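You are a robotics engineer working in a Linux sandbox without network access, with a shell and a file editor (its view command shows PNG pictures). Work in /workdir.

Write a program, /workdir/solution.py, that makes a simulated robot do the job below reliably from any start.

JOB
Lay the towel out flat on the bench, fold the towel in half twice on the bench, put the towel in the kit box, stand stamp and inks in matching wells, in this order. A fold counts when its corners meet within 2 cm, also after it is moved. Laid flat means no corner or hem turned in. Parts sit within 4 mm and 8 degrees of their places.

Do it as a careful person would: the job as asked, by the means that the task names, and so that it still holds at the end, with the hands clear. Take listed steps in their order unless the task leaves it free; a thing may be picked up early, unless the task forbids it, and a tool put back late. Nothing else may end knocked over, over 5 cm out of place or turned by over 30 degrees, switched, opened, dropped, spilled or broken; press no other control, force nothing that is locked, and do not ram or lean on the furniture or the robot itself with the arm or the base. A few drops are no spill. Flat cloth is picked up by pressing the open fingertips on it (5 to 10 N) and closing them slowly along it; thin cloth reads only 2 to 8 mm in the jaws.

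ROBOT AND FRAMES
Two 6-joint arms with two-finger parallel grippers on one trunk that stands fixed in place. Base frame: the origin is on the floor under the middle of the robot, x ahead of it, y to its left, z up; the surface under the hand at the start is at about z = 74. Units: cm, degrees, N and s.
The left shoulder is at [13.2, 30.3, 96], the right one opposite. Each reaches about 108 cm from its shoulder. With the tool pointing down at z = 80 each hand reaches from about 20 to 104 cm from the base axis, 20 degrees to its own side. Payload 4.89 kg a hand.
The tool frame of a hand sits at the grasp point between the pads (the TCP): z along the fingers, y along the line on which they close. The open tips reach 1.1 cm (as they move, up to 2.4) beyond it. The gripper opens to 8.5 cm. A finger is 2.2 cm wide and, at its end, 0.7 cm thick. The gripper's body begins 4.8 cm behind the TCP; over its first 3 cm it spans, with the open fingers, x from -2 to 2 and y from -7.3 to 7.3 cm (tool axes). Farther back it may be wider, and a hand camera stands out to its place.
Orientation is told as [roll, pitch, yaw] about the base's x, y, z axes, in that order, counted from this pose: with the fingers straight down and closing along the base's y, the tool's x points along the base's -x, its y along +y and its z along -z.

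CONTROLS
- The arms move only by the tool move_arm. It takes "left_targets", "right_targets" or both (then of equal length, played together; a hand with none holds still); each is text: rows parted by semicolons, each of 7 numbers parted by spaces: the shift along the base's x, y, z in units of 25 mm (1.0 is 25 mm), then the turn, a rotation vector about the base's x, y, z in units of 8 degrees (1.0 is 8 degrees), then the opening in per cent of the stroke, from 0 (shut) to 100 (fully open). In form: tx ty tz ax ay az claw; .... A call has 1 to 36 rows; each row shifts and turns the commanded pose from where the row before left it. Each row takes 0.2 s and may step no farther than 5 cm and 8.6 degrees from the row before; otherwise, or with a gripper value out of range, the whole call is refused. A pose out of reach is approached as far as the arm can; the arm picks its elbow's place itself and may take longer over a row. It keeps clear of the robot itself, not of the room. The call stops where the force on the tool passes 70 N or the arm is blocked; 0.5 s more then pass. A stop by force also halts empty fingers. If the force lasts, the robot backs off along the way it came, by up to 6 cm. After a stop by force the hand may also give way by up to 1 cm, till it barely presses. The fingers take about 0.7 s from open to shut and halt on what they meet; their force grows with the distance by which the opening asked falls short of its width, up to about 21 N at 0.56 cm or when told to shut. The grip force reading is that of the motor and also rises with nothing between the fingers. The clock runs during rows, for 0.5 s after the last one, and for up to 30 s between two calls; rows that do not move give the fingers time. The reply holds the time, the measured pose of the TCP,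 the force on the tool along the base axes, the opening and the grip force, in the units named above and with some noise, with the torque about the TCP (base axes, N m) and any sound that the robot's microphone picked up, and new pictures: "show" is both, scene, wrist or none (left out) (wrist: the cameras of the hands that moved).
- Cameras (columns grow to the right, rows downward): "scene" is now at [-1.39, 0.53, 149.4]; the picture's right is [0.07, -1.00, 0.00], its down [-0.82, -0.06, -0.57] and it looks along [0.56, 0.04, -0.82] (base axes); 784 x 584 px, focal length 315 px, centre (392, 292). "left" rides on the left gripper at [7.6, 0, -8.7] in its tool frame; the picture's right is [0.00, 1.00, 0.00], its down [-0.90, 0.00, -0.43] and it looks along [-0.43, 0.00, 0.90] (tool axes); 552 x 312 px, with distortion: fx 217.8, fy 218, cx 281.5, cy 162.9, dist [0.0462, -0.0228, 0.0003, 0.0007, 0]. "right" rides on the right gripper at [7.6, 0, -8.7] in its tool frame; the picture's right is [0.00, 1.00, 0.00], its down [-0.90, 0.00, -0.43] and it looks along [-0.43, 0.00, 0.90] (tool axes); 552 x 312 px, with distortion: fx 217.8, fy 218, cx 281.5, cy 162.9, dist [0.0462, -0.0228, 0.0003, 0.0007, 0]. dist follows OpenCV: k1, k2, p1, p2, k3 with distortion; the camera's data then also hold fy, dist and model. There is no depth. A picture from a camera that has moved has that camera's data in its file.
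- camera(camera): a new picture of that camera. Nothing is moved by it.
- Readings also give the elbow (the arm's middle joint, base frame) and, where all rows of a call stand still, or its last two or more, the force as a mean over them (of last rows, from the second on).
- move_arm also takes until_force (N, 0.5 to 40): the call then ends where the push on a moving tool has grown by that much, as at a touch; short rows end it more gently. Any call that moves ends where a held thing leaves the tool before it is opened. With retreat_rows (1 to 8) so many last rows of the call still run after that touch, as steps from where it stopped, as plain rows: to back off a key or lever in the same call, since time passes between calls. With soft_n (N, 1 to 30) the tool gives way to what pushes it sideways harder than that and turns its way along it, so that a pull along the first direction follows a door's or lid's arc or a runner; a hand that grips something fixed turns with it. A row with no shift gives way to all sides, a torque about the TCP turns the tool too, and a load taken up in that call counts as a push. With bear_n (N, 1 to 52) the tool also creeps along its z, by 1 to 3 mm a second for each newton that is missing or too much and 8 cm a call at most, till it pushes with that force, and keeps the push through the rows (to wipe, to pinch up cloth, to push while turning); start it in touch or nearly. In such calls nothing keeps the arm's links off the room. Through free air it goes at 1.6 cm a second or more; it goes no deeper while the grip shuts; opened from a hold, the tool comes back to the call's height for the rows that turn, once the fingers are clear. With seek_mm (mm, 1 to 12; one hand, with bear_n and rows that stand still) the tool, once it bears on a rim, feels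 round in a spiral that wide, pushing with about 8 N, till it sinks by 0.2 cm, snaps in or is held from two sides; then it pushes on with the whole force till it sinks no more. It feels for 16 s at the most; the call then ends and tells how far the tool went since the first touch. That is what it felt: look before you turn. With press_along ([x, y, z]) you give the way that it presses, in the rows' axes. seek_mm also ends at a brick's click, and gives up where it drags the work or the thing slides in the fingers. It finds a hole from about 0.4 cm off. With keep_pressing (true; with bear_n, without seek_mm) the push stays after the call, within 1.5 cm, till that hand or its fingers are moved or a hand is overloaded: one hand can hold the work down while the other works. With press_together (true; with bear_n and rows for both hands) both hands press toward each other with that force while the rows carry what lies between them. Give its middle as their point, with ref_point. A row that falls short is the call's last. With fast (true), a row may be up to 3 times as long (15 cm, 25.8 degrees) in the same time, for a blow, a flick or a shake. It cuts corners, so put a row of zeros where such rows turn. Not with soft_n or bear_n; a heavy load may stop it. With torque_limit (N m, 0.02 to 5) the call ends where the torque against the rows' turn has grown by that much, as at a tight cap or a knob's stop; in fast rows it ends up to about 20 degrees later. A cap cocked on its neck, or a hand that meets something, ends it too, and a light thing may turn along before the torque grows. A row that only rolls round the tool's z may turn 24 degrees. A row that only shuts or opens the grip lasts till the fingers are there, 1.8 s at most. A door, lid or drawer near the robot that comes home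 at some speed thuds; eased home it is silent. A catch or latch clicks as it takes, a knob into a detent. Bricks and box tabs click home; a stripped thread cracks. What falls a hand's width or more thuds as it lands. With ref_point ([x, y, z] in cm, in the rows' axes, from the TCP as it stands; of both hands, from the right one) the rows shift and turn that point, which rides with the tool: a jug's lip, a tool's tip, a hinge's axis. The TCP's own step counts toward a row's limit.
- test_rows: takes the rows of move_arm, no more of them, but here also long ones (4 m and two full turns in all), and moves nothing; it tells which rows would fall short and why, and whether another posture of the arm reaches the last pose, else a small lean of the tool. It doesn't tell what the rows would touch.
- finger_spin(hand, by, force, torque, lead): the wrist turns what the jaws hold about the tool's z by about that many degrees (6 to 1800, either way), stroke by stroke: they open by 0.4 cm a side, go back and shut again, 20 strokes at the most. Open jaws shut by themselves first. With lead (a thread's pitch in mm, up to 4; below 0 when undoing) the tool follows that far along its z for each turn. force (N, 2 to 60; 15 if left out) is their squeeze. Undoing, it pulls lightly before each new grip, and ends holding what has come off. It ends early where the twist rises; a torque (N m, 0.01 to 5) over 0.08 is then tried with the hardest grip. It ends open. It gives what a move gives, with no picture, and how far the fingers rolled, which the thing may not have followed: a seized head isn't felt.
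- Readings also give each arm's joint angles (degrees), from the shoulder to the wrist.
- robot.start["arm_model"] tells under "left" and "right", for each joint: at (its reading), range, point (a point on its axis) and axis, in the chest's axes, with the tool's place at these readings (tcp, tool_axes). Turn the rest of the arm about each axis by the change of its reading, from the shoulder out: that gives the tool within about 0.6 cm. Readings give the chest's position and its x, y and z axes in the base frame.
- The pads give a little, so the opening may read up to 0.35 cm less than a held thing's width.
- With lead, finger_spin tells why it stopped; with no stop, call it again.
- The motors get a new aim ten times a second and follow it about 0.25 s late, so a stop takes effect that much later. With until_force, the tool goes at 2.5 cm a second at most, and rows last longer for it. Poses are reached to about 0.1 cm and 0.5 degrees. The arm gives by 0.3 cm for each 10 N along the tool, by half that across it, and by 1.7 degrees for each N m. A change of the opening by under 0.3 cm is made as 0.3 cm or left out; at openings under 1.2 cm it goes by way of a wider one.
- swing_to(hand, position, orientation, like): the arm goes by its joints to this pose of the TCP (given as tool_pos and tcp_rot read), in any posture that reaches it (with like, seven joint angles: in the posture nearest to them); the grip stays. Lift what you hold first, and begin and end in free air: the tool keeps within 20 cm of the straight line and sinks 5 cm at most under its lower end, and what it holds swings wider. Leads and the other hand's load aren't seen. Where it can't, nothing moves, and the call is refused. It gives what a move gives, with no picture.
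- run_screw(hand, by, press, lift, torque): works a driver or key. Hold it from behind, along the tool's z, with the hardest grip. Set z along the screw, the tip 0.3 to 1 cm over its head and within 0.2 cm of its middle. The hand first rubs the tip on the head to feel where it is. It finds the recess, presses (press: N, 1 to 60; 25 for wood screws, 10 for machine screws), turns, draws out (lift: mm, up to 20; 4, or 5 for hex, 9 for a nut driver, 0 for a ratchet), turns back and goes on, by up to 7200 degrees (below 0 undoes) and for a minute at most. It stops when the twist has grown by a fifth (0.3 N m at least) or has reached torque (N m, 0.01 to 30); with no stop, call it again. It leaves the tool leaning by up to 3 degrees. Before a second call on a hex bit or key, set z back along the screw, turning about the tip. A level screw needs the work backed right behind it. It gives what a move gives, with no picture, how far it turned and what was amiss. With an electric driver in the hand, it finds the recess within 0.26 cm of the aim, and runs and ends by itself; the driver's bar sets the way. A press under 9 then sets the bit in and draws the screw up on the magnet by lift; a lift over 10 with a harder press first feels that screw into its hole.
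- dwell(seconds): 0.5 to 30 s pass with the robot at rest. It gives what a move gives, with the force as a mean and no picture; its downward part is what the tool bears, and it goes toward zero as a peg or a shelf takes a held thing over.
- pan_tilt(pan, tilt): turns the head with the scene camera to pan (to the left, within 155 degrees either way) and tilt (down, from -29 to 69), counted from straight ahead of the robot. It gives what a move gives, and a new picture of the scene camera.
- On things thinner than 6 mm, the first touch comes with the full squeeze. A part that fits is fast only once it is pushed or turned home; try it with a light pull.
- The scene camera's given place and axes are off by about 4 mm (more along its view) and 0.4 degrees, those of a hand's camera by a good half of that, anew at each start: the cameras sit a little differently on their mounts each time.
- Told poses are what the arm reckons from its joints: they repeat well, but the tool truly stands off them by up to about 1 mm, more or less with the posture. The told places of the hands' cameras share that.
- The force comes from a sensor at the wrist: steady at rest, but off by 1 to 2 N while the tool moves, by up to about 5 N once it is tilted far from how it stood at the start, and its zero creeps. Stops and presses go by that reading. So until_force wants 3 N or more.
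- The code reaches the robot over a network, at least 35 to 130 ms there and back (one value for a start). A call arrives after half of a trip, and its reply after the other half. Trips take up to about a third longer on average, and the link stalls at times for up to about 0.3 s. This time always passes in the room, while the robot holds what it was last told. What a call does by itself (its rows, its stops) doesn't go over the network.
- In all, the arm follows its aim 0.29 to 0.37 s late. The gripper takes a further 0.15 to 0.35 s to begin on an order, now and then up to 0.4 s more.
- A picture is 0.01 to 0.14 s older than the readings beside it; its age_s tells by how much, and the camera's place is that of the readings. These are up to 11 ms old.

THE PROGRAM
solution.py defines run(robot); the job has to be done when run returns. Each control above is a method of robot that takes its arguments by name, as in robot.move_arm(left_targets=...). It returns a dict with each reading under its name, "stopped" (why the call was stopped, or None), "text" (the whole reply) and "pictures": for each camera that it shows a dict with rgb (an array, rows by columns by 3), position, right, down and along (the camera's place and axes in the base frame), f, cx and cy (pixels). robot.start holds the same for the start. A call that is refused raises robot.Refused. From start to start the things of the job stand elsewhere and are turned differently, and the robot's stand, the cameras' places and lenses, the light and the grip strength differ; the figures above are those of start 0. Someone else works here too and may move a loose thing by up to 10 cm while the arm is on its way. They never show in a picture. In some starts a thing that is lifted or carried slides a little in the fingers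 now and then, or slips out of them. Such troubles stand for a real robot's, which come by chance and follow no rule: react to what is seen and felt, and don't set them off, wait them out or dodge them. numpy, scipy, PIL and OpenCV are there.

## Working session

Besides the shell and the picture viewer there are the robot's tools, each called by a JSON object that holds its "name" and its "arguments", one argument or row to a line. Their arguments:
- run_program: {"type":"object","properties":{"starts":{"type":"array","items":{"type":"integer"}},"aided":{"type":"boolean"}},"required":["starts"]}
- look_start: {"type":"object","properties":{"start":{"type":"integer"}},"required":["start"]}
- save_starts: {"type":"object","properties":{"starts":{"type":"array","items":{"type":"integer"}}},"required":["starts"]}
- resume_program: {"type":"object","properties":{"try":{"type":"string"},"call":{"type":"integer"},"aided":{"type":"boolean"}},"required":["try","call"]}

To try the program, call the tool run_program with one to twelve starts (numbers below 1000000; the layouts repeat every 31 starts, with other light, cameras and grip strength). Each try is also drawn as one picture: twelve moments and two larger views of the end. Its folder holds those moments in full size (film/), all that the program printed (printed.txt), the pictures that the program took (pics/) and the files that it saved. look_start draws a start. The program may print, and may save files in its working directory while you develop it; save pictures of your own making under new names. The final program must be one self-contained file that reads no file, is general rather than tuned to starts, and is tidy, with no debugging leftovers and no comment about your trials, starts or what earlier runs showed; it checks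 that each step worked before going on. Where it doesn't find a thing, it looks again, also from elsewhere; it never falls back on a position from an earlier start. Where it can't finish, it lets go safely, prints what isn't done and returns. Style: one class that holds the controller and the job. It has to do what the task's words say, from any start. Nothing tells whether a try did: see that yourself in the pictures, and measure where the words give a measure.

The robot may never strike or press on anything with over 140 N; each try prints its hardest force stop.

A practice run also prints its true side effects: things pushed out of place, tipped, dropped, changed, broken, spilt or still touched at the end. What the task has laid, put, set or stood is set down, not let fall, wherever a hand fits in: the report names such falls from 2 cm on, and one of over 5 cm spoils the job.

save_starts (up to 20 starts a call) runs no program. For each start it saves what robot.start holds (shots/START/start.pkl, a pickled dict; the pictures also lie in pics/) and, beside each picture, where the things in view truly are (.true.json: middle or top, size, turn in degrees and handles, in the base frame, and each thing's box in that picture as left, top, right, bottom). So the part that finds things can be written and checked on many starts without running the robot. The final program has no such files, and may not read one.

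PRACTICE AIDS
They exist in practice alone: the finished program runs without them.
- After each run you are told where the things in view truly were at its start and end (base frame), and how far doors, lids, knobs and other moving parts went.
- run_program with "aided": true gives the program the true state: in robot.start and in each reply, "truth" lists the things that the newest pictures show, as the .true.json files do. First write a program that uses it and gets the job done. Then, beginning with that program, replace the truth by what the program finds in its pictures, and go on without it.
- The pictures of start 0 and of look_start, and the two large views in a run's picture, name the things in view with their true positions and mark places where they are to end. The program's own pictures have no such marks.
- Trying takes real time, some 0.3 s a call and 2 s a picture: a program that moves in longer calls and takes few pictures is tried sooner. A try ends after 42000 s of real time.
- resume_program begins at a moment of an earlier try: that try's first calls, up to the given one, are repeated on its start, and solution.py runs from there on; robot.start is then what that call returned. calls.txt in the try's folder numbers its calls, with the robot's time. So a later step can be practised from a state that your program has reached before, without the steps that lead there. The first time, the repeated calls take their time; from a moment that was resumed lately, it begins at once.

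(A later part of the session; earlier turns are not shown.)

```bash
cd /workdir && cat > dev/sh.py <<'E'
# shoves: hand motion against towel motion
import sys,glob,re; sys.path.insert(0,'dev'); from t5 import *
np.set_printoptions(precision=1,suppress=True)
for run in sorted((r for a in sys.argv[1:] for r in glob.glob('runs/'+a+'*'))):
    try: R={r[0]:r for r in recs(run)}; L=open(run+'/log.txt').read()
    except Exception: continue
    for m in re.finditer(r"(\d+) t\d+ r\d+ \S*shove/touch_down  (.)\[([^\]]*)\].*?(\d+) t\d+ r\d+ \S*shove/lift",L,re.S):
        a,b=int(m[1]),int(m[4])-1; h='left' if m[2]=='l' else 'right'; p=np.array(m[3].split(','),float)
        def st(n):
            s,t=R[n][2],R[n][3]['towel']; K=np.array(t['own_corners']); d=K.mean(0)-t['centre']
            return np.array([*s[h+'_tool_pos'],s[h+'_tcp_rot'][2],*t['centre'][:2],np.degrees(np.arctan2(d[1],d[0])),max(np.linalg.norm(x-y) for x in K for y in K)])
        A,B=st(a),st(b); D=B-A; w=lambda x:(x+180)%360-180
        print(run[5:].replace('start',''),m[2],'lean %d way %.0f turn %.0f dz %.1f lagturn %.0f gap %.1f>%.1f'%(np.hypot(*p[4:]),np.hypot(*D[:2]),w(D[3]),D[2],w(D[6]-D[3]),A[7],B[7]),'off %.1f>%.1f'%(np.hypot(*(A[:2]-A[4:6])),np.hypot(*(B[:2]-B[4:6]))),'F',R[b][2][h+'_force'],'T',R[b][2][h+'_torque'])
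E
python dev/sh.py 02 03 | sed 's/, /,/g'
```

```text
031_1 r lean 0 way 59 turn -87 dz -0.1 lagturn 5 gap 2.6>2.8 off 4.3>4.9 F [-0.3,2.2,4.6] T [0.0,0.08,0.03]
031_2 l lean 0 way 33 turn 94 dz -0.1 lagturn -3 gap 5.9>5.8 off 0.4>0.6 F [-1.0,-1.9,4.8] T [-0.05,-0.09,-0.02]
031_8 r lean 0 way 29 turn 113 dz -0.1 lagturn -0 gap 2.7>2.7 off 0.3>0.2 F [-0.1,2.2,4.9] T [-0.04,0.01,0.01]
034_16 l lean 0 way 40 turn 94 dz -0.1 lagturn -0 gap 2.4>2.4 off 0.5>0.6 F [-0.4,-2.0,5.4] T [0.02,-0.03,0.01]
034_16 l lean 0 way 44 turn 97 dz -0.0 lagturn -1 gap 1.9>1.9 off 0.5>0.6 F [-0.2,-1.4,4.8] T [0.01,-0.07,0.0]
034_29 r lean 0 way 64 turn -88 dz -0.0 lagturn 1 gap 1.5>1.6 off 0.5>0.4 F [-0.3,2.4,5.3] T [0.0,0.04,0.04]
034_4 l lean 14 way 53 turn -89 dz -0.2 lagturn 57 gap 5.8>5.8 off 8.5>11.3 F [-0.7,1.8,0.6] T [-0.15,-0.06,-0.01]
034_7 r lean 0 way 56 turn -94 dz -0.1 lagturn 2 gap 2.6>2.6 off 4.0>3.9 F [-0.6,2.2,4.8] T [-0.02,-0.01,0.03]
034_9 r lean 0 way 54 turn -92 dz -0.1 lagturn 5 gap 5.0>5.1 off 7.8>7.7 F [-1.0,1.8,6.5] T [0.02,-0.1,0.05]
034_9 r lean 14 way 57 turn -90 dz -0.0 lagturn 45 gap 3.1>5.2 off 4.4>5.4 F [-0.6,1.5,2.9] T [-0.09,0.01,0.02]
034_9 r lean 14 way 4 turn -41 dz -0.1 lagturn 5 gap 5.7>5.7 off 4.2>4.3 F [2.1,-1.1,8.3] T [-0.18,0.06,0.03]
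038_1 r lean 0 way 63 turn -90 dz -0.0 lagturn 1 gap 3.5>3.6 off 0.4>0.4 F [0.0,2.8,4.3] T [-0.14,0.06,0.01]
038_22 l lean 0 way 24 turn 91 dz -0.2 lagturn -6 gap 2.7>2.8 off 7.4>7.9 F [-1.2,-2.0,4.6] T [0.06,-0.14,-0.01]
038_22 l lean 0 way 9 turn -89 dz -0.1 lagturn 2 gap 1.6>1.7 off 0.4>0.4 F [-0.1,-1.6,5.8] T [0.07,-0.03,0.06]
038_29 r lean 0 way 62 turn -83 dz -0.1 lagturn 12 gap 7.1>7.1 off 4.3>5.0 F [-0.3,2.9,5.5] T [0.08,0.07,-0.01]
038_29 r lean 0 way 1 turn -10 dz -0.1 lagturn 9 gap 7.1>7.1 off 3.8>4.5 F [0.4,2.3,4.5] T [0.02,0.08,0.0]
038_29 r lean 0 way 1 turn -8 dz -0.1 lagturn 9 gap 7.1>7.1 off 3.8>4.5 F [-0.3,1.9,3.7] T [-0.01,0.08,0.0]
038_29 r lean 0 way 1 turn -9 dz -0.1 lagturn 8 gap 7.1>7.0 off 3.9>4.3 F [-0.6,2.3,4.9] T [0.01,0.09,0.01]
038_29 r lean 0 way 1 turn -8 dz -0.0 lagturn 5 gap 6.9>6.8 off 3.8>4.1 F [-0.6,0.9,4.6] T [0.0,0.07,0.05]
038_4 l lean 15 way 56 turn -96 dz -0.5 lagturn 156 gap 5.8>9.0 off 8.6>47.0 F [-0.1,1.3,0.9] T [-0.11,-0.03,-0.03]
038_9 r lean 15 way 60 turn -94 dz -0.1 lagturn 41 gap 2.8>6.6 off 4.9>5.9 F [-0.8,0.9,3.8] T [0.14,-0.1,0.07]
038_9 r lean 14 way 4 turn -38 dz -0.1 lagturn 23 gap 6.5>7.0 off 4.4>3.6 F [0.5,-2.9,7.2] T [-0.01,0.05,0.11]
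038_9 r lean 0 way 1 turn -22 dz -0.1 lagturn 18 gap 6.6>6.6 off 7.3>6.6 F [-1.4,-0.8,4.5] T [0.1,-0.02,0.06]
038_9 r lean 0 way 1 turn -16 dz -0.1 lagturn 15 gap 6.5>6.6 off 7.2>6.5 F [-1.1,-0.3,3.2] T [0.05,-0.12,0.08]
038_9 r lean 0 way 1 turn -15 dz -0.1 lagturn 14 gap 6.6>6.6 off 7.2>6.5 F [-1.2,0.4,4.0] T [-0.01,-0.12,0.05]
038_9 r lean 0 way 1 turn -13 dz -0.1 lagturn 13 gap 6.7>6.7 off 7.1>6.4 F [-0.3,-0.3,5.4] T [0.08,-0.05,0.06]
038_9 r lean 0 way 1 turn -13 dz -0.1 lagturn 13 gap 6.6>6.6 off 7.1>6.4 F [-0.5,-0.9,5.2] T [0.11,0.02,0.09]
038_9 r lean 0 way 1 turn -12 dz -0.0 lagturn 12 gap 6.6>6.6 off 7.1>6.4 F [-1.6,-1.0,4.7] T [0.17,-0.07,0.07]
```

```bash
cd /workdir && cat dev/off.py; cat src/20_see.py | sed -n '1,60p'
```

```text
import sys,pickle,numpy as np
sys.path.insert(0,'/workdir/dev')
from core import *
np.set_printoptions(precision=1,suppress=True,linewidth=200)
LAY={0:(67,15.5),1:(82,-29.5),2:(67,10.5),3:(82,-19.5),4:(87,-14.5),5:(97,-34.5),6:(87,-24.5),7:(77,-24.5),8:(67,-24.5),9:(92,-29.5),11:(62,-9.5),12:(62,10.5),15:(97,-24.5),16:(72,20.5),17:(102,-19.5),18:(72,15.5),22:(77,10.5),25:(82,-39.5),26:(72,-19.5),29:(87,-54.5)}
def job(s):
    st=pickle.load(open('/workdir/shots/%d/start.pkl'%s,'rb'))
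    j=KitJob(SimpleNamespace(start=st)); b=np.array(LAY[s])+[.3,0]
    g=j.grid(ROOM,.5,74); P=g.points[...,:2]
    j.bench=SimpleNamespace(grid=g,inside=np.min([41.5,79]-abs(P-b),axis=2),clutter=np.linalg.norm(P-b-[-5.3,-58],axis=2)<14)
    c=b+[-23.5,5]; j.box=SimpleNamespace(along=np.array([1.,0]),across=np.array([0,1.]),centre=c,bay=c+[0,3.3])
    j.parts={n:b+[-21+d,-18] for n,d in zip(INKS+('stamp',),(-12,-6,6,12,0))}
    j.mark_obstacles(); j.site=j.choose_site(); return j
import glob,json
from t5 import recs
_R={}
def replay(run,n,j=None):
    """the job as it was at camera call n of a run, and that picture"""
    R=_R.setdefault(run,None) or recs('/workdir/runs/'+run); _R[run]=R
    cams=[r for r in R if r[1] in('camera','pan_tilt')]; fs=sorted(glob.glob(f'/workdir/runs/{run}/pics/*.png'),key=lambda f:int(f.split('/')[-1].split('_')[0]))[-len(cams):]
    r,f=next((r,f) for r,f in zip(cams,fs) if r[0]==n)
    if j is None:
        j=KitJob(SimpleNamespace(start=r[2])); cs=sorted(glob.glob(f'/workdir/runs/{run}/ctx*.pkl'))
        vars(j).update(pickle.load(open(([c for c in cs if int(c.split('ctx')[1][:-4])<=n] or cs[:1])[-1],'rb')))
    j.state.update(r[2]); j.truth=r[3]; raw=json.load(open(f[:-3]+'json')); raw['rgb']=cv2.imread(f)[...,::-1]; j.file=f
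    return j,j.prepared(f.split('_')[-1][:-4],raw)
def sheet(T,c):
    T=list(T); T+=[T[0]*0]*(-len(T)%c); cv2.imwrite('/workdir/tmp/a.png',np.vstack([np.hstack(T[i:i+c]) for i in range(0,len(T),c)]))
    # ------------------------------------------------------------------ cameras

    def picture(self, camera):
        return self.prepared(camera, self.call("camera", camera=camera)["pictures"][camera])

    def prepared(self, camera, raw):
        """A picture with its corrected camera, and a mask of the pixels that aren't robot."""
        axes = np.array([raw["right"], raw["down"], raw["along"]], float)
        picture = SimpleNamespace(
            rgb=self.balanced(raw["rgb"]), axes=axes,
            position=np.asarray(raw["position"]) + self.mount_error[camera] @ axes,
            focal=np.array([raw["f"], raw.get("fy", raw["f"])]),
            centre=np.array([raw["cx"], raw["cy"]]) - 0.5, dist=raw.get("dist", np.zeros(5)))
        picture.clear = np.ones(picture.rgb.shape[:2], np.uint8)
        ball = self.unit([point for point in np.ndindex(3, 3, 3) if point != (1, 1, 1)]
                         - np.ones(3))
        for hand in HANDS:
            if hand == camera:
                solids = self.own_fingers(hand)
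            else:
                solids = [sphere[:3] + 1.25 * sphere[3] * ball
                          for sphere in self.body(hand, self.pose(hand), self.width(hand))]
            for solid in solids:
                pixels = self.project(picture, solid)
                pixels = pixels[np.isfinite(pixels).all(axis=1)].astype(np.int32)
                if len(pixels) > 2:
                    cv2.fillConvexPoly(picture.clear, cv2.convexHull(pixels), 0)
        return picture

    def balanced(self, rgb):
        """The picture with its colour cast taken out, so that wood always looks alike."""
        rgb = np.array(rgb, np.float32)
        red, green, blue = np.moveaxis(rgb, -1, 0)
        unclipped = green * np.minimum((green + 4) / (blue + 4), 1.2)
        red += np.clip((red - 240) / 12, 0, 1) * np.maximum(unclipped - red, 0)
        some = rgb[::3, ::3].reshape(-1, 3)
        warmth = self.warmth(some)
        wood = some[(warmth > 0.16) & (warmth < 0.62) & (some[:, 1] > 70)]
        if len(wood) < 600:
            return rgb
        return rgb * np.float32(WOOD / np.median(wood / wood[:, 1:2], axis=0))

    def own_fingers(self, hand):
        """Corner points of convex solids that cover a hand's fingers, for its own camera."""
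        pose, half = self.pose(hand), self.width(hand) / 2
        short = self.shortening(2 * half)
        pad = [(half - 0.25, short - 0.25), (half + 1.2, short - 0.25),
               (half - 0.25, short + 4), (half + 2.0, short + 4)]
        link = [(half - 0.8, short + 3.5), (half + 4.2, short + 3.2), (half + 4.2, 9), (-0.1, 9)]
        return [pose[:3] + self.turn_of(pose).apply([(x, sign * y, z) for y, z in outline
                                                     for x in (-depth, depth)])
                for sign in (-1, 1) for outline, depth in ((pad, 1.3), (link, 2.1))]

    @staticmethod
    def project(picture, points):
        """Pixels of base-frame points; NaN for those far outside the view."""
        local = (np.asarray(points, float) - picture.position) @ picture.axes.T
        depth = np.where(local[..., 2] > 0.5, local[..., 2], np.nan)
        x, y = local[..., 0] / depth, local[..., 1] / depth
        k1, k2, p1, p2, k3 = picture.dist
```

```bash
cd /workdir && rm -f tmp/a.png && cat > tmp/c.py <<'E'
import sys; sys.path.insert(0,'dev'); from off import *
T=[]
for run,ns in(('038_start0',(182,183,256,257)),('038_start16',(62,)),('038_start4',(27,28))):
  for n in ns:
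    try: j,p=replay(run,n)
    except StopIteration: continue
    h=j.file.split('_')[-1][:-4]; K=np.array(j.truth['towel']['own_corners']); k=K[np.linalg.norm(K-j.pose(h)[:3],axis=1).argmin()]
    s=j.silhouette([p],k[:2],13,0.07); im=cv2.imread(j.file)
    if s:
        for q,c in zip(j.project(p,np.column_stack([s.outline,0*s.outline[:,0]+74.25])),s.cut):
            if np.isfinite(q).all(): cv2.circle(im,tuple(np.int32(q)),1,(0,0,255) if c else (0,255,0))
        print(run,n,k,[(t.point,round(t.angle)) for t in j.tips_of(s)])
    T.append(im[:,60:-60])
sheet(T,4)
E
python tmp/c.py
```

```text
038_start0 182 [101.4  23.7  76.1] [(array([102.4,  23.2]), 106)]
038_start0 183 [102.2 -22.9  74.9] [(array([ 98.1, -22.4]), 86), (array([102.1, -17.9]), 91)]
038_start0 256 [101.5  23.9  76. ] [(array([102.2,  23.7]), 109)]
038_start0 257 [102.2 -22.8  74.9] [(array([ 98.1, -22.4]), 87), (array([102.2, -17.5]), 41), (array([102.2, -11.5]), 41)]
038_start16 62 [91.9 43.2 74.4] []
038_start4 27 [90.6 38.3 74.1] [(array([94.2, 40.7]), 99)]
038_start4 28 [58.  10.3 74.1] [(array([58.1,  9.9]), 110)]
```

View /workdir/tmp/a.png

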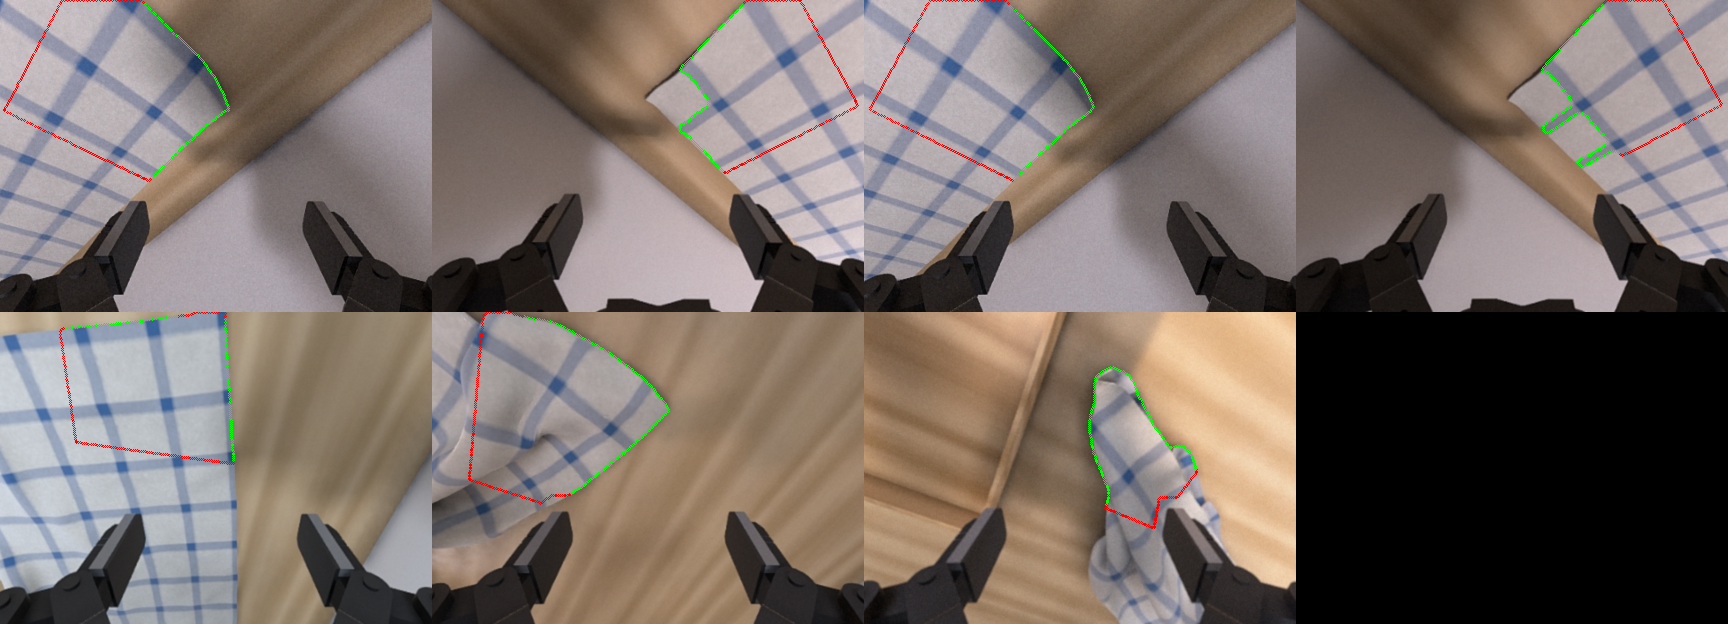

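```bash
cd /workdir && grep -n -A4 "def warmth" src/20_see.py; cat > tmp/c.py <<'E'
import sys; sys.path.insert(0,'dev'); from off import *
j=job(0); np.set_printoptions(precision=2)
for s in(0,1,3,4,7,9,12,16,17,22,26,29):
  o=[]
  for cam in HANDS:
    A=[];B=[]
    for f in sorted(glob.glob(f'runs/038_start{s}/pics/*{cam}.png'))[1:]:
        some=cv2.GaussianBlur(cv2.imread(f)[...,::-1],(0,0),1).astype(np.float32)[::3,::3].reshape(-1,3); w=j.warmth(some); w=w[(w>.16)&(w<.62)&(some[:,1]>70)]
        if len(w)>600: A.append(np.median(w)); B.append(np.median(w[w>np.percentile(w,90)-0.17]))
    o+=[cam[0],np.percentile(A,[0,50,100]),np.percentile(B,[0,50,100])]
  print(s,*o)
E
python tmp/c.py
```

```text
92:    def warmth(rgb):
93-        """Red over blue, in logs: high on wood, near zero on the towel, below it on stripes."""
94-        return np.log((rgb[..., 0] + 4.0) / (rgb[..., 2] + 4.0))
95-
96-    @staticmethod
0 l [0.34 0.37 0.38] [0.34 0.38 0.39] r [0.2  0.39 0.41] [0.39 0.4  0.42]
1 l [0.31 0.38 0.46] [0.31 0.39 0.46] r [0.41 0.45 0.49] [0.42 0.47 0.5 ]
3 l [0.3  0.34 0.38] [0.3  0.34 0.38] r [0.33 0.35 0.38] [0.33 0.35 0.41]
4 l [0.37 0.41 0.46] [0.38 0.42 0.49] r [0.35 0.4  0.43] [0.36 0.41 0.46]
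7 l [0.26 0.32 0.38] [0.26 0.32 0.38] r [0.29 0.3  0.37] [0.29 0.31 0.39]
9 l [0.27 0.35 0.39] [0.28 0.35 0.42] r [0.21 0.25 0.25] [0.21 0.25 0.36]
12 l [0.29 0.32 0.33] [0.29 0.34 0.35] r [0.35 0.36 0.38] [0.35 0.36 0.38]
16 l [0.26 0.3  0.33] [0.26 0.3  0.34] r [0.28 0.3  0.32] [0.28 0.3  0.32]
17 l [0.28 0.33 0.39] [0.28 0.33 0.41] r [0.34 0.37 0.41] [0.34 0.38 0.46]
22 l [0.27 0.31 0.36] [0.27 0.31 0.52] r [0.27 0.29 0.3 ] [0.27 0.29 0.3 ]
26 l [0.25 0.31 0.35] [0.25 0.32 0.36] r [0.31 0.33 0.35] [0.32 0.33 0.36]
29 l [0.26 0.31 0.33] [0.26 0.31 0.35] r [0.23 0.29 0.33] [0.23 0.29 0.43]
```

```bash
cd /workdir && cp -r src tmp/src_038 && cat dev/ed.py && cat > tmp/e.py <<'E'
import sys; sys.path.insert(0,'dev'); from ed import *
H,A,S,V,T,K,M,F=('00_head','10_arm','20_see','30_survey','40_towel_see','50_towel_hold','55_smooth','60_fold')
import inspect; pre='' if 'src/' in inspect.getsource(sub) else 'src/'; suf='' if '.py' in inspect.getsource(sub) else '.py'
H,A,S,V,T,K,M,F=(pre+x+suf for x in(H,A,S,V,T,K,M,F))
E
cat tmp/fake.py
```

```text
def sub(f,a,b):
    f='/workdir/src/'+f if '/' not in f else f
    s=open(f).read(); assert s.count(a)==1,(f,a,s.count(a)); open(f,'w').write(s.replace(a,b))
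def method(f,name,new):
    import re
    f='/workdir/src/'+f; s=open(f).read()
    m=re.search(r'(    @staticmethod\n)?    def '+name+r'\(.*?\n(?=\n    (def |@|# ---)|\n*\Z)',s,re.S); assert m,name
    rest=s[m.end():]
    open(f,'w').write(s[:m.start()]+(new.strip('\n')+'\n'+rest if new else rest[1:]))
# smoke test of the motion code with a kinematic stand-in for the robot
import sys; sys.path.insert(0,'dev')
from off import *
def shp(j,c,u,L,W):
    v=j.leftward(u); K=[c+a*L/2*u+b*W/2*v for a,b in((1,1),(-1,1),(-1,-1),(1,-1))]
    o=j.evened(np.vstack([np.linspace(K[i],K[(i+1)%4],200)[:-1] for i in range(4)])); g=j.grid_around(c,40,1,74)
    return SimpleNamespace(outline=o,centre=c,area=L*W,cut=np.zeros(len(o),bool),pictures=[],grid=g,weave=np.ones((80,80),complex))
def fake(s):
    j=job(s); j.T=0; j.low=99; j.W=0.19
    def call(control,**k):
        n=0; R={h:np.array([r.split() for r in k[h+'_targets'].split(';')],float) for h in HANDS if h+'_targets' in k}
        for h,r in R.items():
            assert len(r)<=36 and np.linalg.norm(r[:,:3],axis=1).max()<=2 and np.linalg.norm(r[:,3:6],axis=1).max()<=8.6/8,(len(r),r); n=len(r)
        for i in range(n):
            for h,r in R.items():
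                j.state[h+'_tool_pos']=j.state[h+'_tool_pos']+2.5*r[i,:3]*(0.7 if 'until_force' in k else 1)
                j.state[h+'_tcp_rot']=(Rotation.from_rotvec(8*r[i,3:6],degrees=True)*Rotation.from_euler('xyz',j.state[h+'_tcp_rot'],degrees=True)).as_euler('xyz',degrees=True)
                j.state[h+'_grip_width']=max(r[i,6]*.085,j.W if 'bear_n' in k and r[0,6]>0 or j.width(h)==j.W else 0)
            j.low=min(j.low,j.room_between({h:j.pose(h) for h in HANDS}))
        j.T+=n*.2+.5; j.state['stopped']=None; return {'stopped':None}
    j.call=call; j.picture=lambda c:None; j.find_box=lambda:None
    j.silhouette=lambda *a:j.shape
    j.towel_near=j.site.centre; j.park(*HANDS)
    return j
if __name__=='__main__':
  for s in map(int,sys.argv[1:]):
    j=fake(s); j.shape=shp(j,j.on_site(0,0),j.site.left,47.3,34.4)
    j.spread(j.best_pair(j.shape,[])); j.slide(shp(j,j.on_site(3,2),j.site.left,47.3,34.4))
    for sw in(0,38,-38):
        for p in j.flaws_of(j.shape): j.brush(p,.1,sw)
    sh=j.lay_flat(); r=j.release_corners
    def rel(): r(); j.shape=shp(j,j.on_site(-8.6,0),j.site.left,47.3,17.2)
    j.release_corners=rel; j.fold_lengthwise(sh); j.W=.3; j.fold_crosswise(2); print(s,round(j.T),round(j.low,1))
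```

```bash
cd /workdir && wc -l src/*.py && cat src/00_head.py src/10_arm.py
```

```text
  121 src/00_head.py
  259 src/10_arm.py
  161 src/20_see.py
  198 src/30_survey.py
  188 src/40_towel_see.py
  391 src/50_towel_hold.py
  100 src/55_smooth.py
  211 src/60_fold.py
  190 src/70_parts.py
 1819 total
"""Lay a towel flat, fold it twice, put it in the kit box, then seat the stamp and the inks.

Units are cm, degrees and N, in the base frame.  A hand's pose is six numbers: the point where
its shut fingertips meet, its yaw, and its lean (a level vector toward which the fingers point,
as long as the angle by which they leave the vertical).
"""
from itertools import combinations, permutations, product, takewhile
from types import SimpleNamespace

import cv2
import numpy as np
from scipy import ndimage
from scipy.spatial.transform import Rotation

HANDS = ("left", "right")
SIDE = {"left": 1.0, "right": -1.0}
OTHER = {"left": "right", "right": "left"}

BENCH_Z = 74.0
STROKE = 8.5                    # widest opening of the jaws
TIP = 2.4                       # from the TCP to the shut fingertips
CAMERA_MOUNT = (-7.6, 0.0, 8.7 + TIP)   # a hand's camera, from its fingertips
FINGERTIP_HALVES = (0.9, 0.5)   # of the end face of the shut fingers
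WRIST_RANGE = 168.0
MAX_LEAN = 42.0                 # at the bench; with more, the forearm comes down on things
ARM_GAP = 3.5                   # least room between the two arms
ROOM = (15.0, 135.0, -105.0, 115.0)     # x and y bounds of the bench map
WOOD = np.array([1.17, 1.0, 0.815])     # the bench's colour in a balanced picture
WOOD_WARMTH = 0.35

TOWEL_LONG, TOWEL_SHORT = 47.3, 34.4
TOWEL_DIAGONAL = float(np.hypot(TOWEL_LONG, TOWEL_SHORT))
PAD_LONG, PAD_SHORT = TOWEL_LONG / 2, TOWEL_SHORT / 2      # the towel, folded twice
LAYER = 0.1                     # thickness of the cloth under a fingertip
DOUBLED = 0.225                 # jaws wider than this hold more than one layer
OUTLINE_STEP = 0.2
RIM = np.array([(a, b) for a in np.linspace(-0.5, 0.5, 11) for b in np.linspace(-0.5, 0.5, 9)
                if 0.5 in (abs(a), abs(b))])        # points round a unit square
BITES = (2.6, 4.2, 3.3, 5.4)    # how much of a corner a pinch takes in, try after try
TRAIL_WIDTHS = (7, 10, 13, 14, 14, 12, 10, 8, 6)    # room beside a trailed towel, tail to head
BRUSH_STROKE = ((1.0, 0.35), (0.12, 0.35), (0.0, 0.25), (0.0, -0.1))    # share of the way left, height
FOLDING_ARC = ((0.14, 6.5), (0.42, 12.5), (0.6, 12.5), (0.92, 5.5), (0.95, 1.3), (1.0, 1.2))
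HEM_GRIPS = True
FOLDING_BITES = (2.6, 3.2, 2.9, 3.8)
CREASE_BITES = (4.2, 5.0, 3.4)

WELL_PITCH, STAMP_PITCH = 5.4, 5.8
WELL_Z = BENCH_Z + 2.3          # top of the insert that holds the wells
RING_RADIUS = 2.47
CAP_RADIUS = 1.8
POT_HEIGHT = 4.9
STAMP_SIDE, BLOCK_HEIGHT, STAMP_HEIGHT = 3.8, 2.7, 6.3
KNOB_RADIUS = 1.28
TRAY_Z = BENCH_Z + 0.5          # floor of the tray, and of the box
BOX_HALF, BOX_DEPTH = 14.5, 3.1
BAY_HALVES = np.array([13.8, 10.5])     # of the box's compartment for the towel
INKS = ("red", "yellow", "green", "blue")
PART_HEIGHT = {"stamp": STAMP_HEIGHT, **dict.fromkeys(INKS, POT_HEIGHT)}
GRIP_HEIGHT = {"stamp": BLOCK_HEIGHT, **dict.fromkeys(INKS, 2.4)}    # fingertips above a part's foot


class KitJob:
    """Controls the two arms and carries out the job."""

    def __init__(self, robot):
        self.robot = robot
        self.state = dict(robot.start)
        self.opening = {hand: self.state[hand + "_grip_width"] for hand in HANDS}
        self.arms = {hand: self.measure_arm(robot.start["arm_model"][hand]) for hand in HANDS}
        self.mount_error = {"left": np.zeros(3), "right": np.zeros(3), "scene": np.zeros(3)}
        self.bench = None
        self.box = None
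        self.parts = {}
        self.done = []
        self.site = None
        self.towel_near = None
        self.misses = []

    # ------------------------------------------------------------------ small geometry

    @staticmethod
    def unit(vector):
        vector = np.asarray(vector, float)
        return vector / np.maximum(np.linalg.norm(vector, axis=-1, keepdims=True), 1e-9)

    @staticmethod
    def heading(vector):
        return float(np.degrees(np.arctan2(vector[1], vector[0])))

    @staticmethod
    def toward(degrees):
        return np.array([np.cos(np.radians(degrees)), np.sin(np.radians(degrees))])

    @staticmethod
    def leftward(vector):
        return np.array([-vector[1], vector[0]])

    @staticmethod
    def wrap(degrees, period=360.0):
        return (degrees + period / 2) % period - period / 2

    @staticmethod
    def gap(a, b):
        return float(np.linalg.norm(np.asarray(a)[:2] - np.asarray(b)[:2]))

    @staticmethod
    def at(point, z, yaw, lean=(0.0, 0.0)):
        return np.array([point[0], point[1], z, yaw, lean[0], lean[1]], float)

    @staticmethod
    def shifted(pose, by=(0.0, 0.0), z=None):
        pose = np.array(pose, float)
        pose[:2] += by
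        if z is not None:
            pose[2] = z
        return pose


    @staticmethod
    def raised(pose, by):
        return pose + [0, 0, by, 0, 0, 0]
    # ------------------------------------------------------------------ arm model

    def measure_arm(self, model):
        """Link lengths and offsets of one arm, from the robot's own description."""
        points = np.array(model["point"]) + self.state["chest position"]
        normal = np.array(model["axis"][1])
        base, shoulder, _, elbow, wrist, _, flange = points

        def in_plane(vector):
            return np.linalg.norm(vector - normal * (vector @ normal))

        tcp = np.array(model["tcp"]) + self.state["chest position"]
        knuckle = (flange - wrist) @ model["axis"][5]
        return SimpleNamespace(
            base=base, upper=in_plane(elbow - shoulder), fore=in_plane(wrist - elbow),
            offset=(points[5] - base) @ normal, knuckle=abs(knuckle),
            hand=abs((tcp - wrist) @ model["axis"][6]) + TIP)

    @staticmethod
    def turn_of(pose):
        lean = Rotation.from_rotvec([pose[5], -pose[4], 0.0], degrees=True)
        return lean * Rotation.from_euler("z", pose[3], degrees=True)

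    def fingers_of(self, pose):
        angle = np.radians(np.hypot(pose[4], pose[5]))
        return np.append(np.sin(angle) * self.unit(pose[4:6]), -np.cos(angle))

    def pose(self, hand):
        """The hand's present pose, with its yaw counted the way that the wrist can turn."""
        turn = Rotation.from_euler("xyz", self.state[hand + "_tcp_rot"], degrees=True)
        fingers = turn.apply([0.0, 0.0, -1.0])
        lean = np.degrees(np.arccos(np.clip(-fingers[2], -1, 1))) * self.unit(fingers[:2])
        tip = np.array(self.state[hand + "_tool_pos"]) + TIP * fingers
        pose = self.at(tip, tip[2], 0.0, lean)
        pose[3] = (self.turn_of(pose).inv() * turn).as_rotvec(degrees=True)[2]
        return self.unwound(hand, pose)

    def unwound(self, hand, pose):
        joints = self.posture(hand, pose)
        about = joints.bearing + joints.twist
        return self.at(pose, pose[2], about + self.wrap(pose[3] - about), pose[4:6])

    def posture(self, hand, pose):
        """Where the arm's joints are for a pose, and how much reach it has to spare."""
        arm = self.arms[hand]
        fingers = self.fingers_of(pose)
        knuckle = pose[:3] - arm.hand * fingers
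        out = (knuckle - arm.base)[:2]
        skew = np.arcsin(np.clip(arm.offset / np.linalg.norm(out), -1, 1))
        bearing = self.heading(out) - np.degrees(skew)
        ahead = np.append(self.toward(bearing), 0.0)
        normal = np.append(self.toward(bearing + 90), 0.0)
        forward = self.unit(np.cross(fingers, normal))
        corner = knuckle - arm.knuckle * forward
        wrist = corner - arm.offset * normal
        span = np.linalg.norm(wrist - arm.base)
        cosine = (arm.upper ** 2 + span ** 2 - arm.fore ** 2) / (2 * arm.upper * span)
        rise = np.arctan2(wrist[2] - arm.base[2], (wrist - arm.base) @ ahead)
        rise += np.arccos(np.clip(cosine, -1, 1))
        elbow = arm.base + arm.upper * (np.cos(rise) * ahead + [0.0, 0.0, np.sin(rise)])
        return SimpleNamespace(bearing=bearing, spare=arm.upper + arm.fore - span, elbow=elbow,
                               wrist=wrist, corner=corner, knuckle=knuckle,
                               inboard=arm.offset * normal,
                               cramped=span < 25 or (wrist - arm.base) @ ahead < 15,
                               twist=-self.heading(self.turn_of(pose).inv().apply(forward)))

    def reachable(self, hand, pose):
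        return self.posture(hand, pose).spare >= 0.7

    def comfortable(self, hand, pose, spare=1.2):
        """Whether the arm takes a pose neither stretched nor folded up nor wound to its end."""
        joints = self.posture(hand, pose)
        return joints.spare >= spare and abs(joints.twist) < WRIST_RANGE and not joints.cramped

    def leaned(self, hand, pose, way=None):
        """The pose, leaning just as far as the arm needs (outward unless told), else drawn in."""
        if self.reachable(hand, pose):
            return pose
        outward = self.unit(pose[:2] - self.arms[hand].base[:2])
        way = outward if way is None else way
        along, most = pose[4:6] @ way, np.clip(MAX_LEAN + pose[2] - BENCH_Z - 2, MAX_LEAN, 76)
        room = max(np.sqrt(max(along ** 2 + most ** 2 - pose[4:6] @ pose[4:6], 0)) - along, 0)

        def eased(amount):
            inward, lean = -max(amount - room, 0) * outward, min(amount, room) * way
            return pose + [*inward, 0, 0, *lean]

        low, high = 0.0, room + 30
        for _ in range(9):
            middle = (low + high) / 2
            low, high = (low, middle) if self.reachable(hand, eased(middle)) else (middle, high)
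        return eased(high)

    def body(self, hand, pose, opening):
        """Spheres (x, y, z, radius) that cover the arm and its hand."""
        joints, base = self.posture(hand, pose), self.arms[hand].base
        turn = self.turn_of(pose)
        camera_side, closing, back = turn.apply([[-1, 0, 0], [0, 1, 0], [0, 0, 1]])
        tip, inboard = pose[:3], joints.inboard
        limbs = [(base + inboard, joints.elbow + inboard, 7.5),
                 (joints.elbow + inboard, joints.elbow, 7.5),
                 (joints.elbow, joints.wrist, 5.0),
                 (joints.wrist - 0.1 * inboard, joints.corner, 5.0),
                 (1.2 * joints.corner - 0.2 * joints.knuckle, joints.knuckle, 4.7),
                 (joints.knuckle + 2 * back, tip + 11 * back, 4.7),
                 (tip + 11.5 * back - 2.5 * camera_side, tip + 12 * back + 8 * camera_side, 3.0)]
        for sign in (-1, 1):
            root = tip + 8 * back + sign * (2.5 + 0.3 * opening) * closing
            limbs.append((tip + back + sign * opening / 2 * closing, root, 2.2))
        spheres = []
        for start, end, radius in limbs:
            count = int(np.linalg.norm(end - start) / (0.6 * radius)) + 2
            spheres += [[*centre, radius] for centre in np.linspace(start, end, count)]
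        return np.array(spheres)

    def headroom(self, pose, opening):
        """How far a hand, apart from its fingertips, stays above the bench and what is on it."""
        half = opening / 2
        outline = [(1.1, half + 1.3, 3.0), (2.0, half + 3.0, 5.0), (2.0, 6.4 + 0.22 * half, 8.5),
                   (4.3, 2.5, 11.0)]
        points = [(a * x, b * y, z) for x, y, z in outline for a in (-1, 1) for b in (-1, 1)]
        points += [(x, y, z) for x, z in ((-5.5, 10.0), (-9.8, 11.0)) for y in (-2.4, 2.4)]
        points = pose[:3] + self.turn_of(pose).apply(points)
        floor = np.select([self.depth_in_bay(points) > 1, self.depth_in_box(points) > -1,
                           self.clearance(points) < 1],
                          [TRAY_Z, TRAY_Z + BOX_DEPTH, TRAY_Z + STAMP_HEIGHT], BENCH_Z)
        return float((points[:, 2] - floor).min())

    def room_between(self, poses, opening=4.0):
        """The clear distance between the two arms at these poses."""
        return self.apart(*(self.body(hand, poses[hand], opening) for hand in HANDS))

    @staticmethod
    def apart(first, second):
        distance = np.linalg.norm(first[:, None, :3] - second[None, :, :3], axis=2)
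        return float((distance - first[:, None, 3] - second[None, :, 3]).min())

    def cheapest(self, options, opening):
        """Of each hand's options (a pose and a cost), the best that keep the arms apart, or None."""
        for choice in sorted(product(*options.values()), key=lambda both: sum(o.cost for o in both)):
            for hand, option in zip(options, choice):
                if not hasattr(option, "body"):
                    option.body = self.body(hand, option.pose, opening)
            if len(choice) == 1 or self.apart(choice[0].body, choice[1].body) > ARM_GAP:
                return dict(zip(options, choice))
        return None

    # ------------------------------------------------------------------ motion

    def call(self, control, **arguments):
        reply = getattr(self.robot, control)(**arguments)
        self.state.update(reply)
        return reply

    def send(self, rows, **options):
        targets = {hand + "_targets": "; ".join(" ".join(f"{value:.4f}" for value in row)
                                                for row in own) for hand, own in rows.items()}
        return self.call("move_arm", **targets, **options)

    def rows_along(self, hand, poses):
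        turns = Rotation.concatenate([self.turn_of(pose) for pose in poses])
        tcp = poses[:, :3] - TIP * turns.apply([0.0, 0.0, -1.0])
        steps = (turns[1:] * turns[:-1].inv()).as_rotvec(degrees=True)
        claw = np.full(len(steps), np.clip(100 * self.opening[hand] / STROKE, 0, 100))
        return np.column_stack([np.diff(tcp, axis=0) / 2.5, steps / 8, claw])

    def timed(self, paths, step, ease):
        """Turn waypoints into one pose a row, in step for both hands and smoothed over `ease`."""
        routes = {}
        for hand, waypoints in paths.items():
            stops = [self.pose(hand)]
            stops += [self.unwound(hand, self.leaned(hand, pose)) for pose in waypoints]
            legs = [np.linspace(a, b, 13)[1:] for a, b in zip(stops, stops[1:])]
            routes[hand] = np.array(stops[:1] + [self.leaned(hand, p) for p in np.vstack(legs)])
        effort = 1e-6
        for hand, route in routes.items():
            rows = self.rows_along(hand, route)
            effort = np.maximum(effort, np.linalg.norm(rows[:, :3], axis=1) * 2.5 / step)
            effort = np.maximum(effort, np.linalg.norm(rows[:, 3:6], axis=1))
        clock = np.concatenate([[0.0], np.cumsum(effort)])
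        ticks = np.linspace(0.0, clock[-1], int(np.ceil(clock[-1])) + 1)
        ticks = np.pad(ticks, ease - 1, mode="edge")
        window = np.ones(ease) / ease
        return {hand: np.column_stack([np.convolve(np.interp(ticks, clock, column), window, "valid")
                                       for column in route.T]) for hand, route in routes.items()}

    def move(self, paths, step=4.5, ease=2, opening=None, **options):
        """Lead each hand through its waypoints.  True if nothing stopped it and it got there."""
        if opening is not None:
            self.opening.update({hand: opening for hand in paths})
        routes = self.timed(paths, step, ease)
        for first in range(0, len(next(iter(routes.values()))) - 1, 35):
            rows = {}
            for hand, route in routes.items():
                part = route[first + 1:first + 36]
                part = part + np.outer(np.linspace(1, 0, len(part) + 1)[1:],
                                       self.pose(hand) - route[first])
                rows[hand] = self.rows_along(hand, np.vstack([self.pose(hand), part, part[-1]]))
            try:
                if self.send(rows, **options)["stopped"]:
                    return False
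            except self.robot.Refused:
                return False
        return all(np.linalg.norm(self.pose(hand)[:3] - route[-1, :3]) < 1.5
                   for hand, route in routes.items())

    def go(self, paths, **options):
        """A move that has to arrive."""
        if not self.move(paths, **options):
            raise RuntimeError(self.state["stopped"] or "a hand did not get to its place")

    def set_jaws(self, hands, opening):
        self.opening.update({hand: opening for hand in hands})
        self.send({hand: [[0, 0, 0, 0, 0, 0, 100 * opening / STROKE]] for hand in hands})

    def width(self, hand):
        return self.state[hand + "_grip_width"]

    def risen(self, hand, z):
        """The hand's pose, upright and at least this high."""
        pose = self.pose(hand)
        return self.at(pose, max(pose[2], z), pose[3])

    def travel(self, goals, over=BENCH_Z + 12, **options):
        """Take empty hands to their goals, high enough to pass over all that is on the bench."""
        def paths():
            return {hand: [self.risen(hand, over), self.shifted(goal, z=max(goal[2], over)), goal]
                    for hand, goal in goals.items()}

        if len(goals) == 1:
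            self.make_way(*paths().popitem())
        if not self.move(paths(), **options):
            if self.state["stopped"]:
                raise RuntimeError(self.state["stopped"])
            self.park(*(hand for hand in HANDS if hand not in self.holding()))
            self.go(paths(), **options)

    def make_way(self, hand, waypoints):
        """Park the idle arm if it stands in the way of the working one."""
        idle, stops = OTHER[hand], [self.pose(hand), *waypoints]
        poses = np.vstack([np.linspace(a, b, 5) for a, b in zip(stops, stops[1:])])
        room = min(self.room_between({hand: self.leaned(hand, pose), idle: self.pose(idle)}, STROKE)
                   for pose in poses)
        if room < 6 and idle not in self.holding():
            self.park(idle)

    def parked(self, hand):
        aside = 14.0 if hand == "left" else 4.0
        return self.at(self.arms[hand].base[:2] + [42.0, aside], BENCH_Z + 26, 0.0)

    def park(self, *hands):
        self.go({hand: [self.risen(hand, BENCH_Z + 14), self.parked(hand)] for hand in hands})

    def workable(self, hand, pose, opening):
        """Whether a hand can take a pose over the bench while the other one is parked."""
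        poses = {hand: pose, OTHER[hand]: self.parked(OTHER[hand])}
        return (self.comfortable(hand, pose, 0.7) and self.headroom(pose, opening) > 0.5
                and self.room_between(poses) > ARM_GAP)
```

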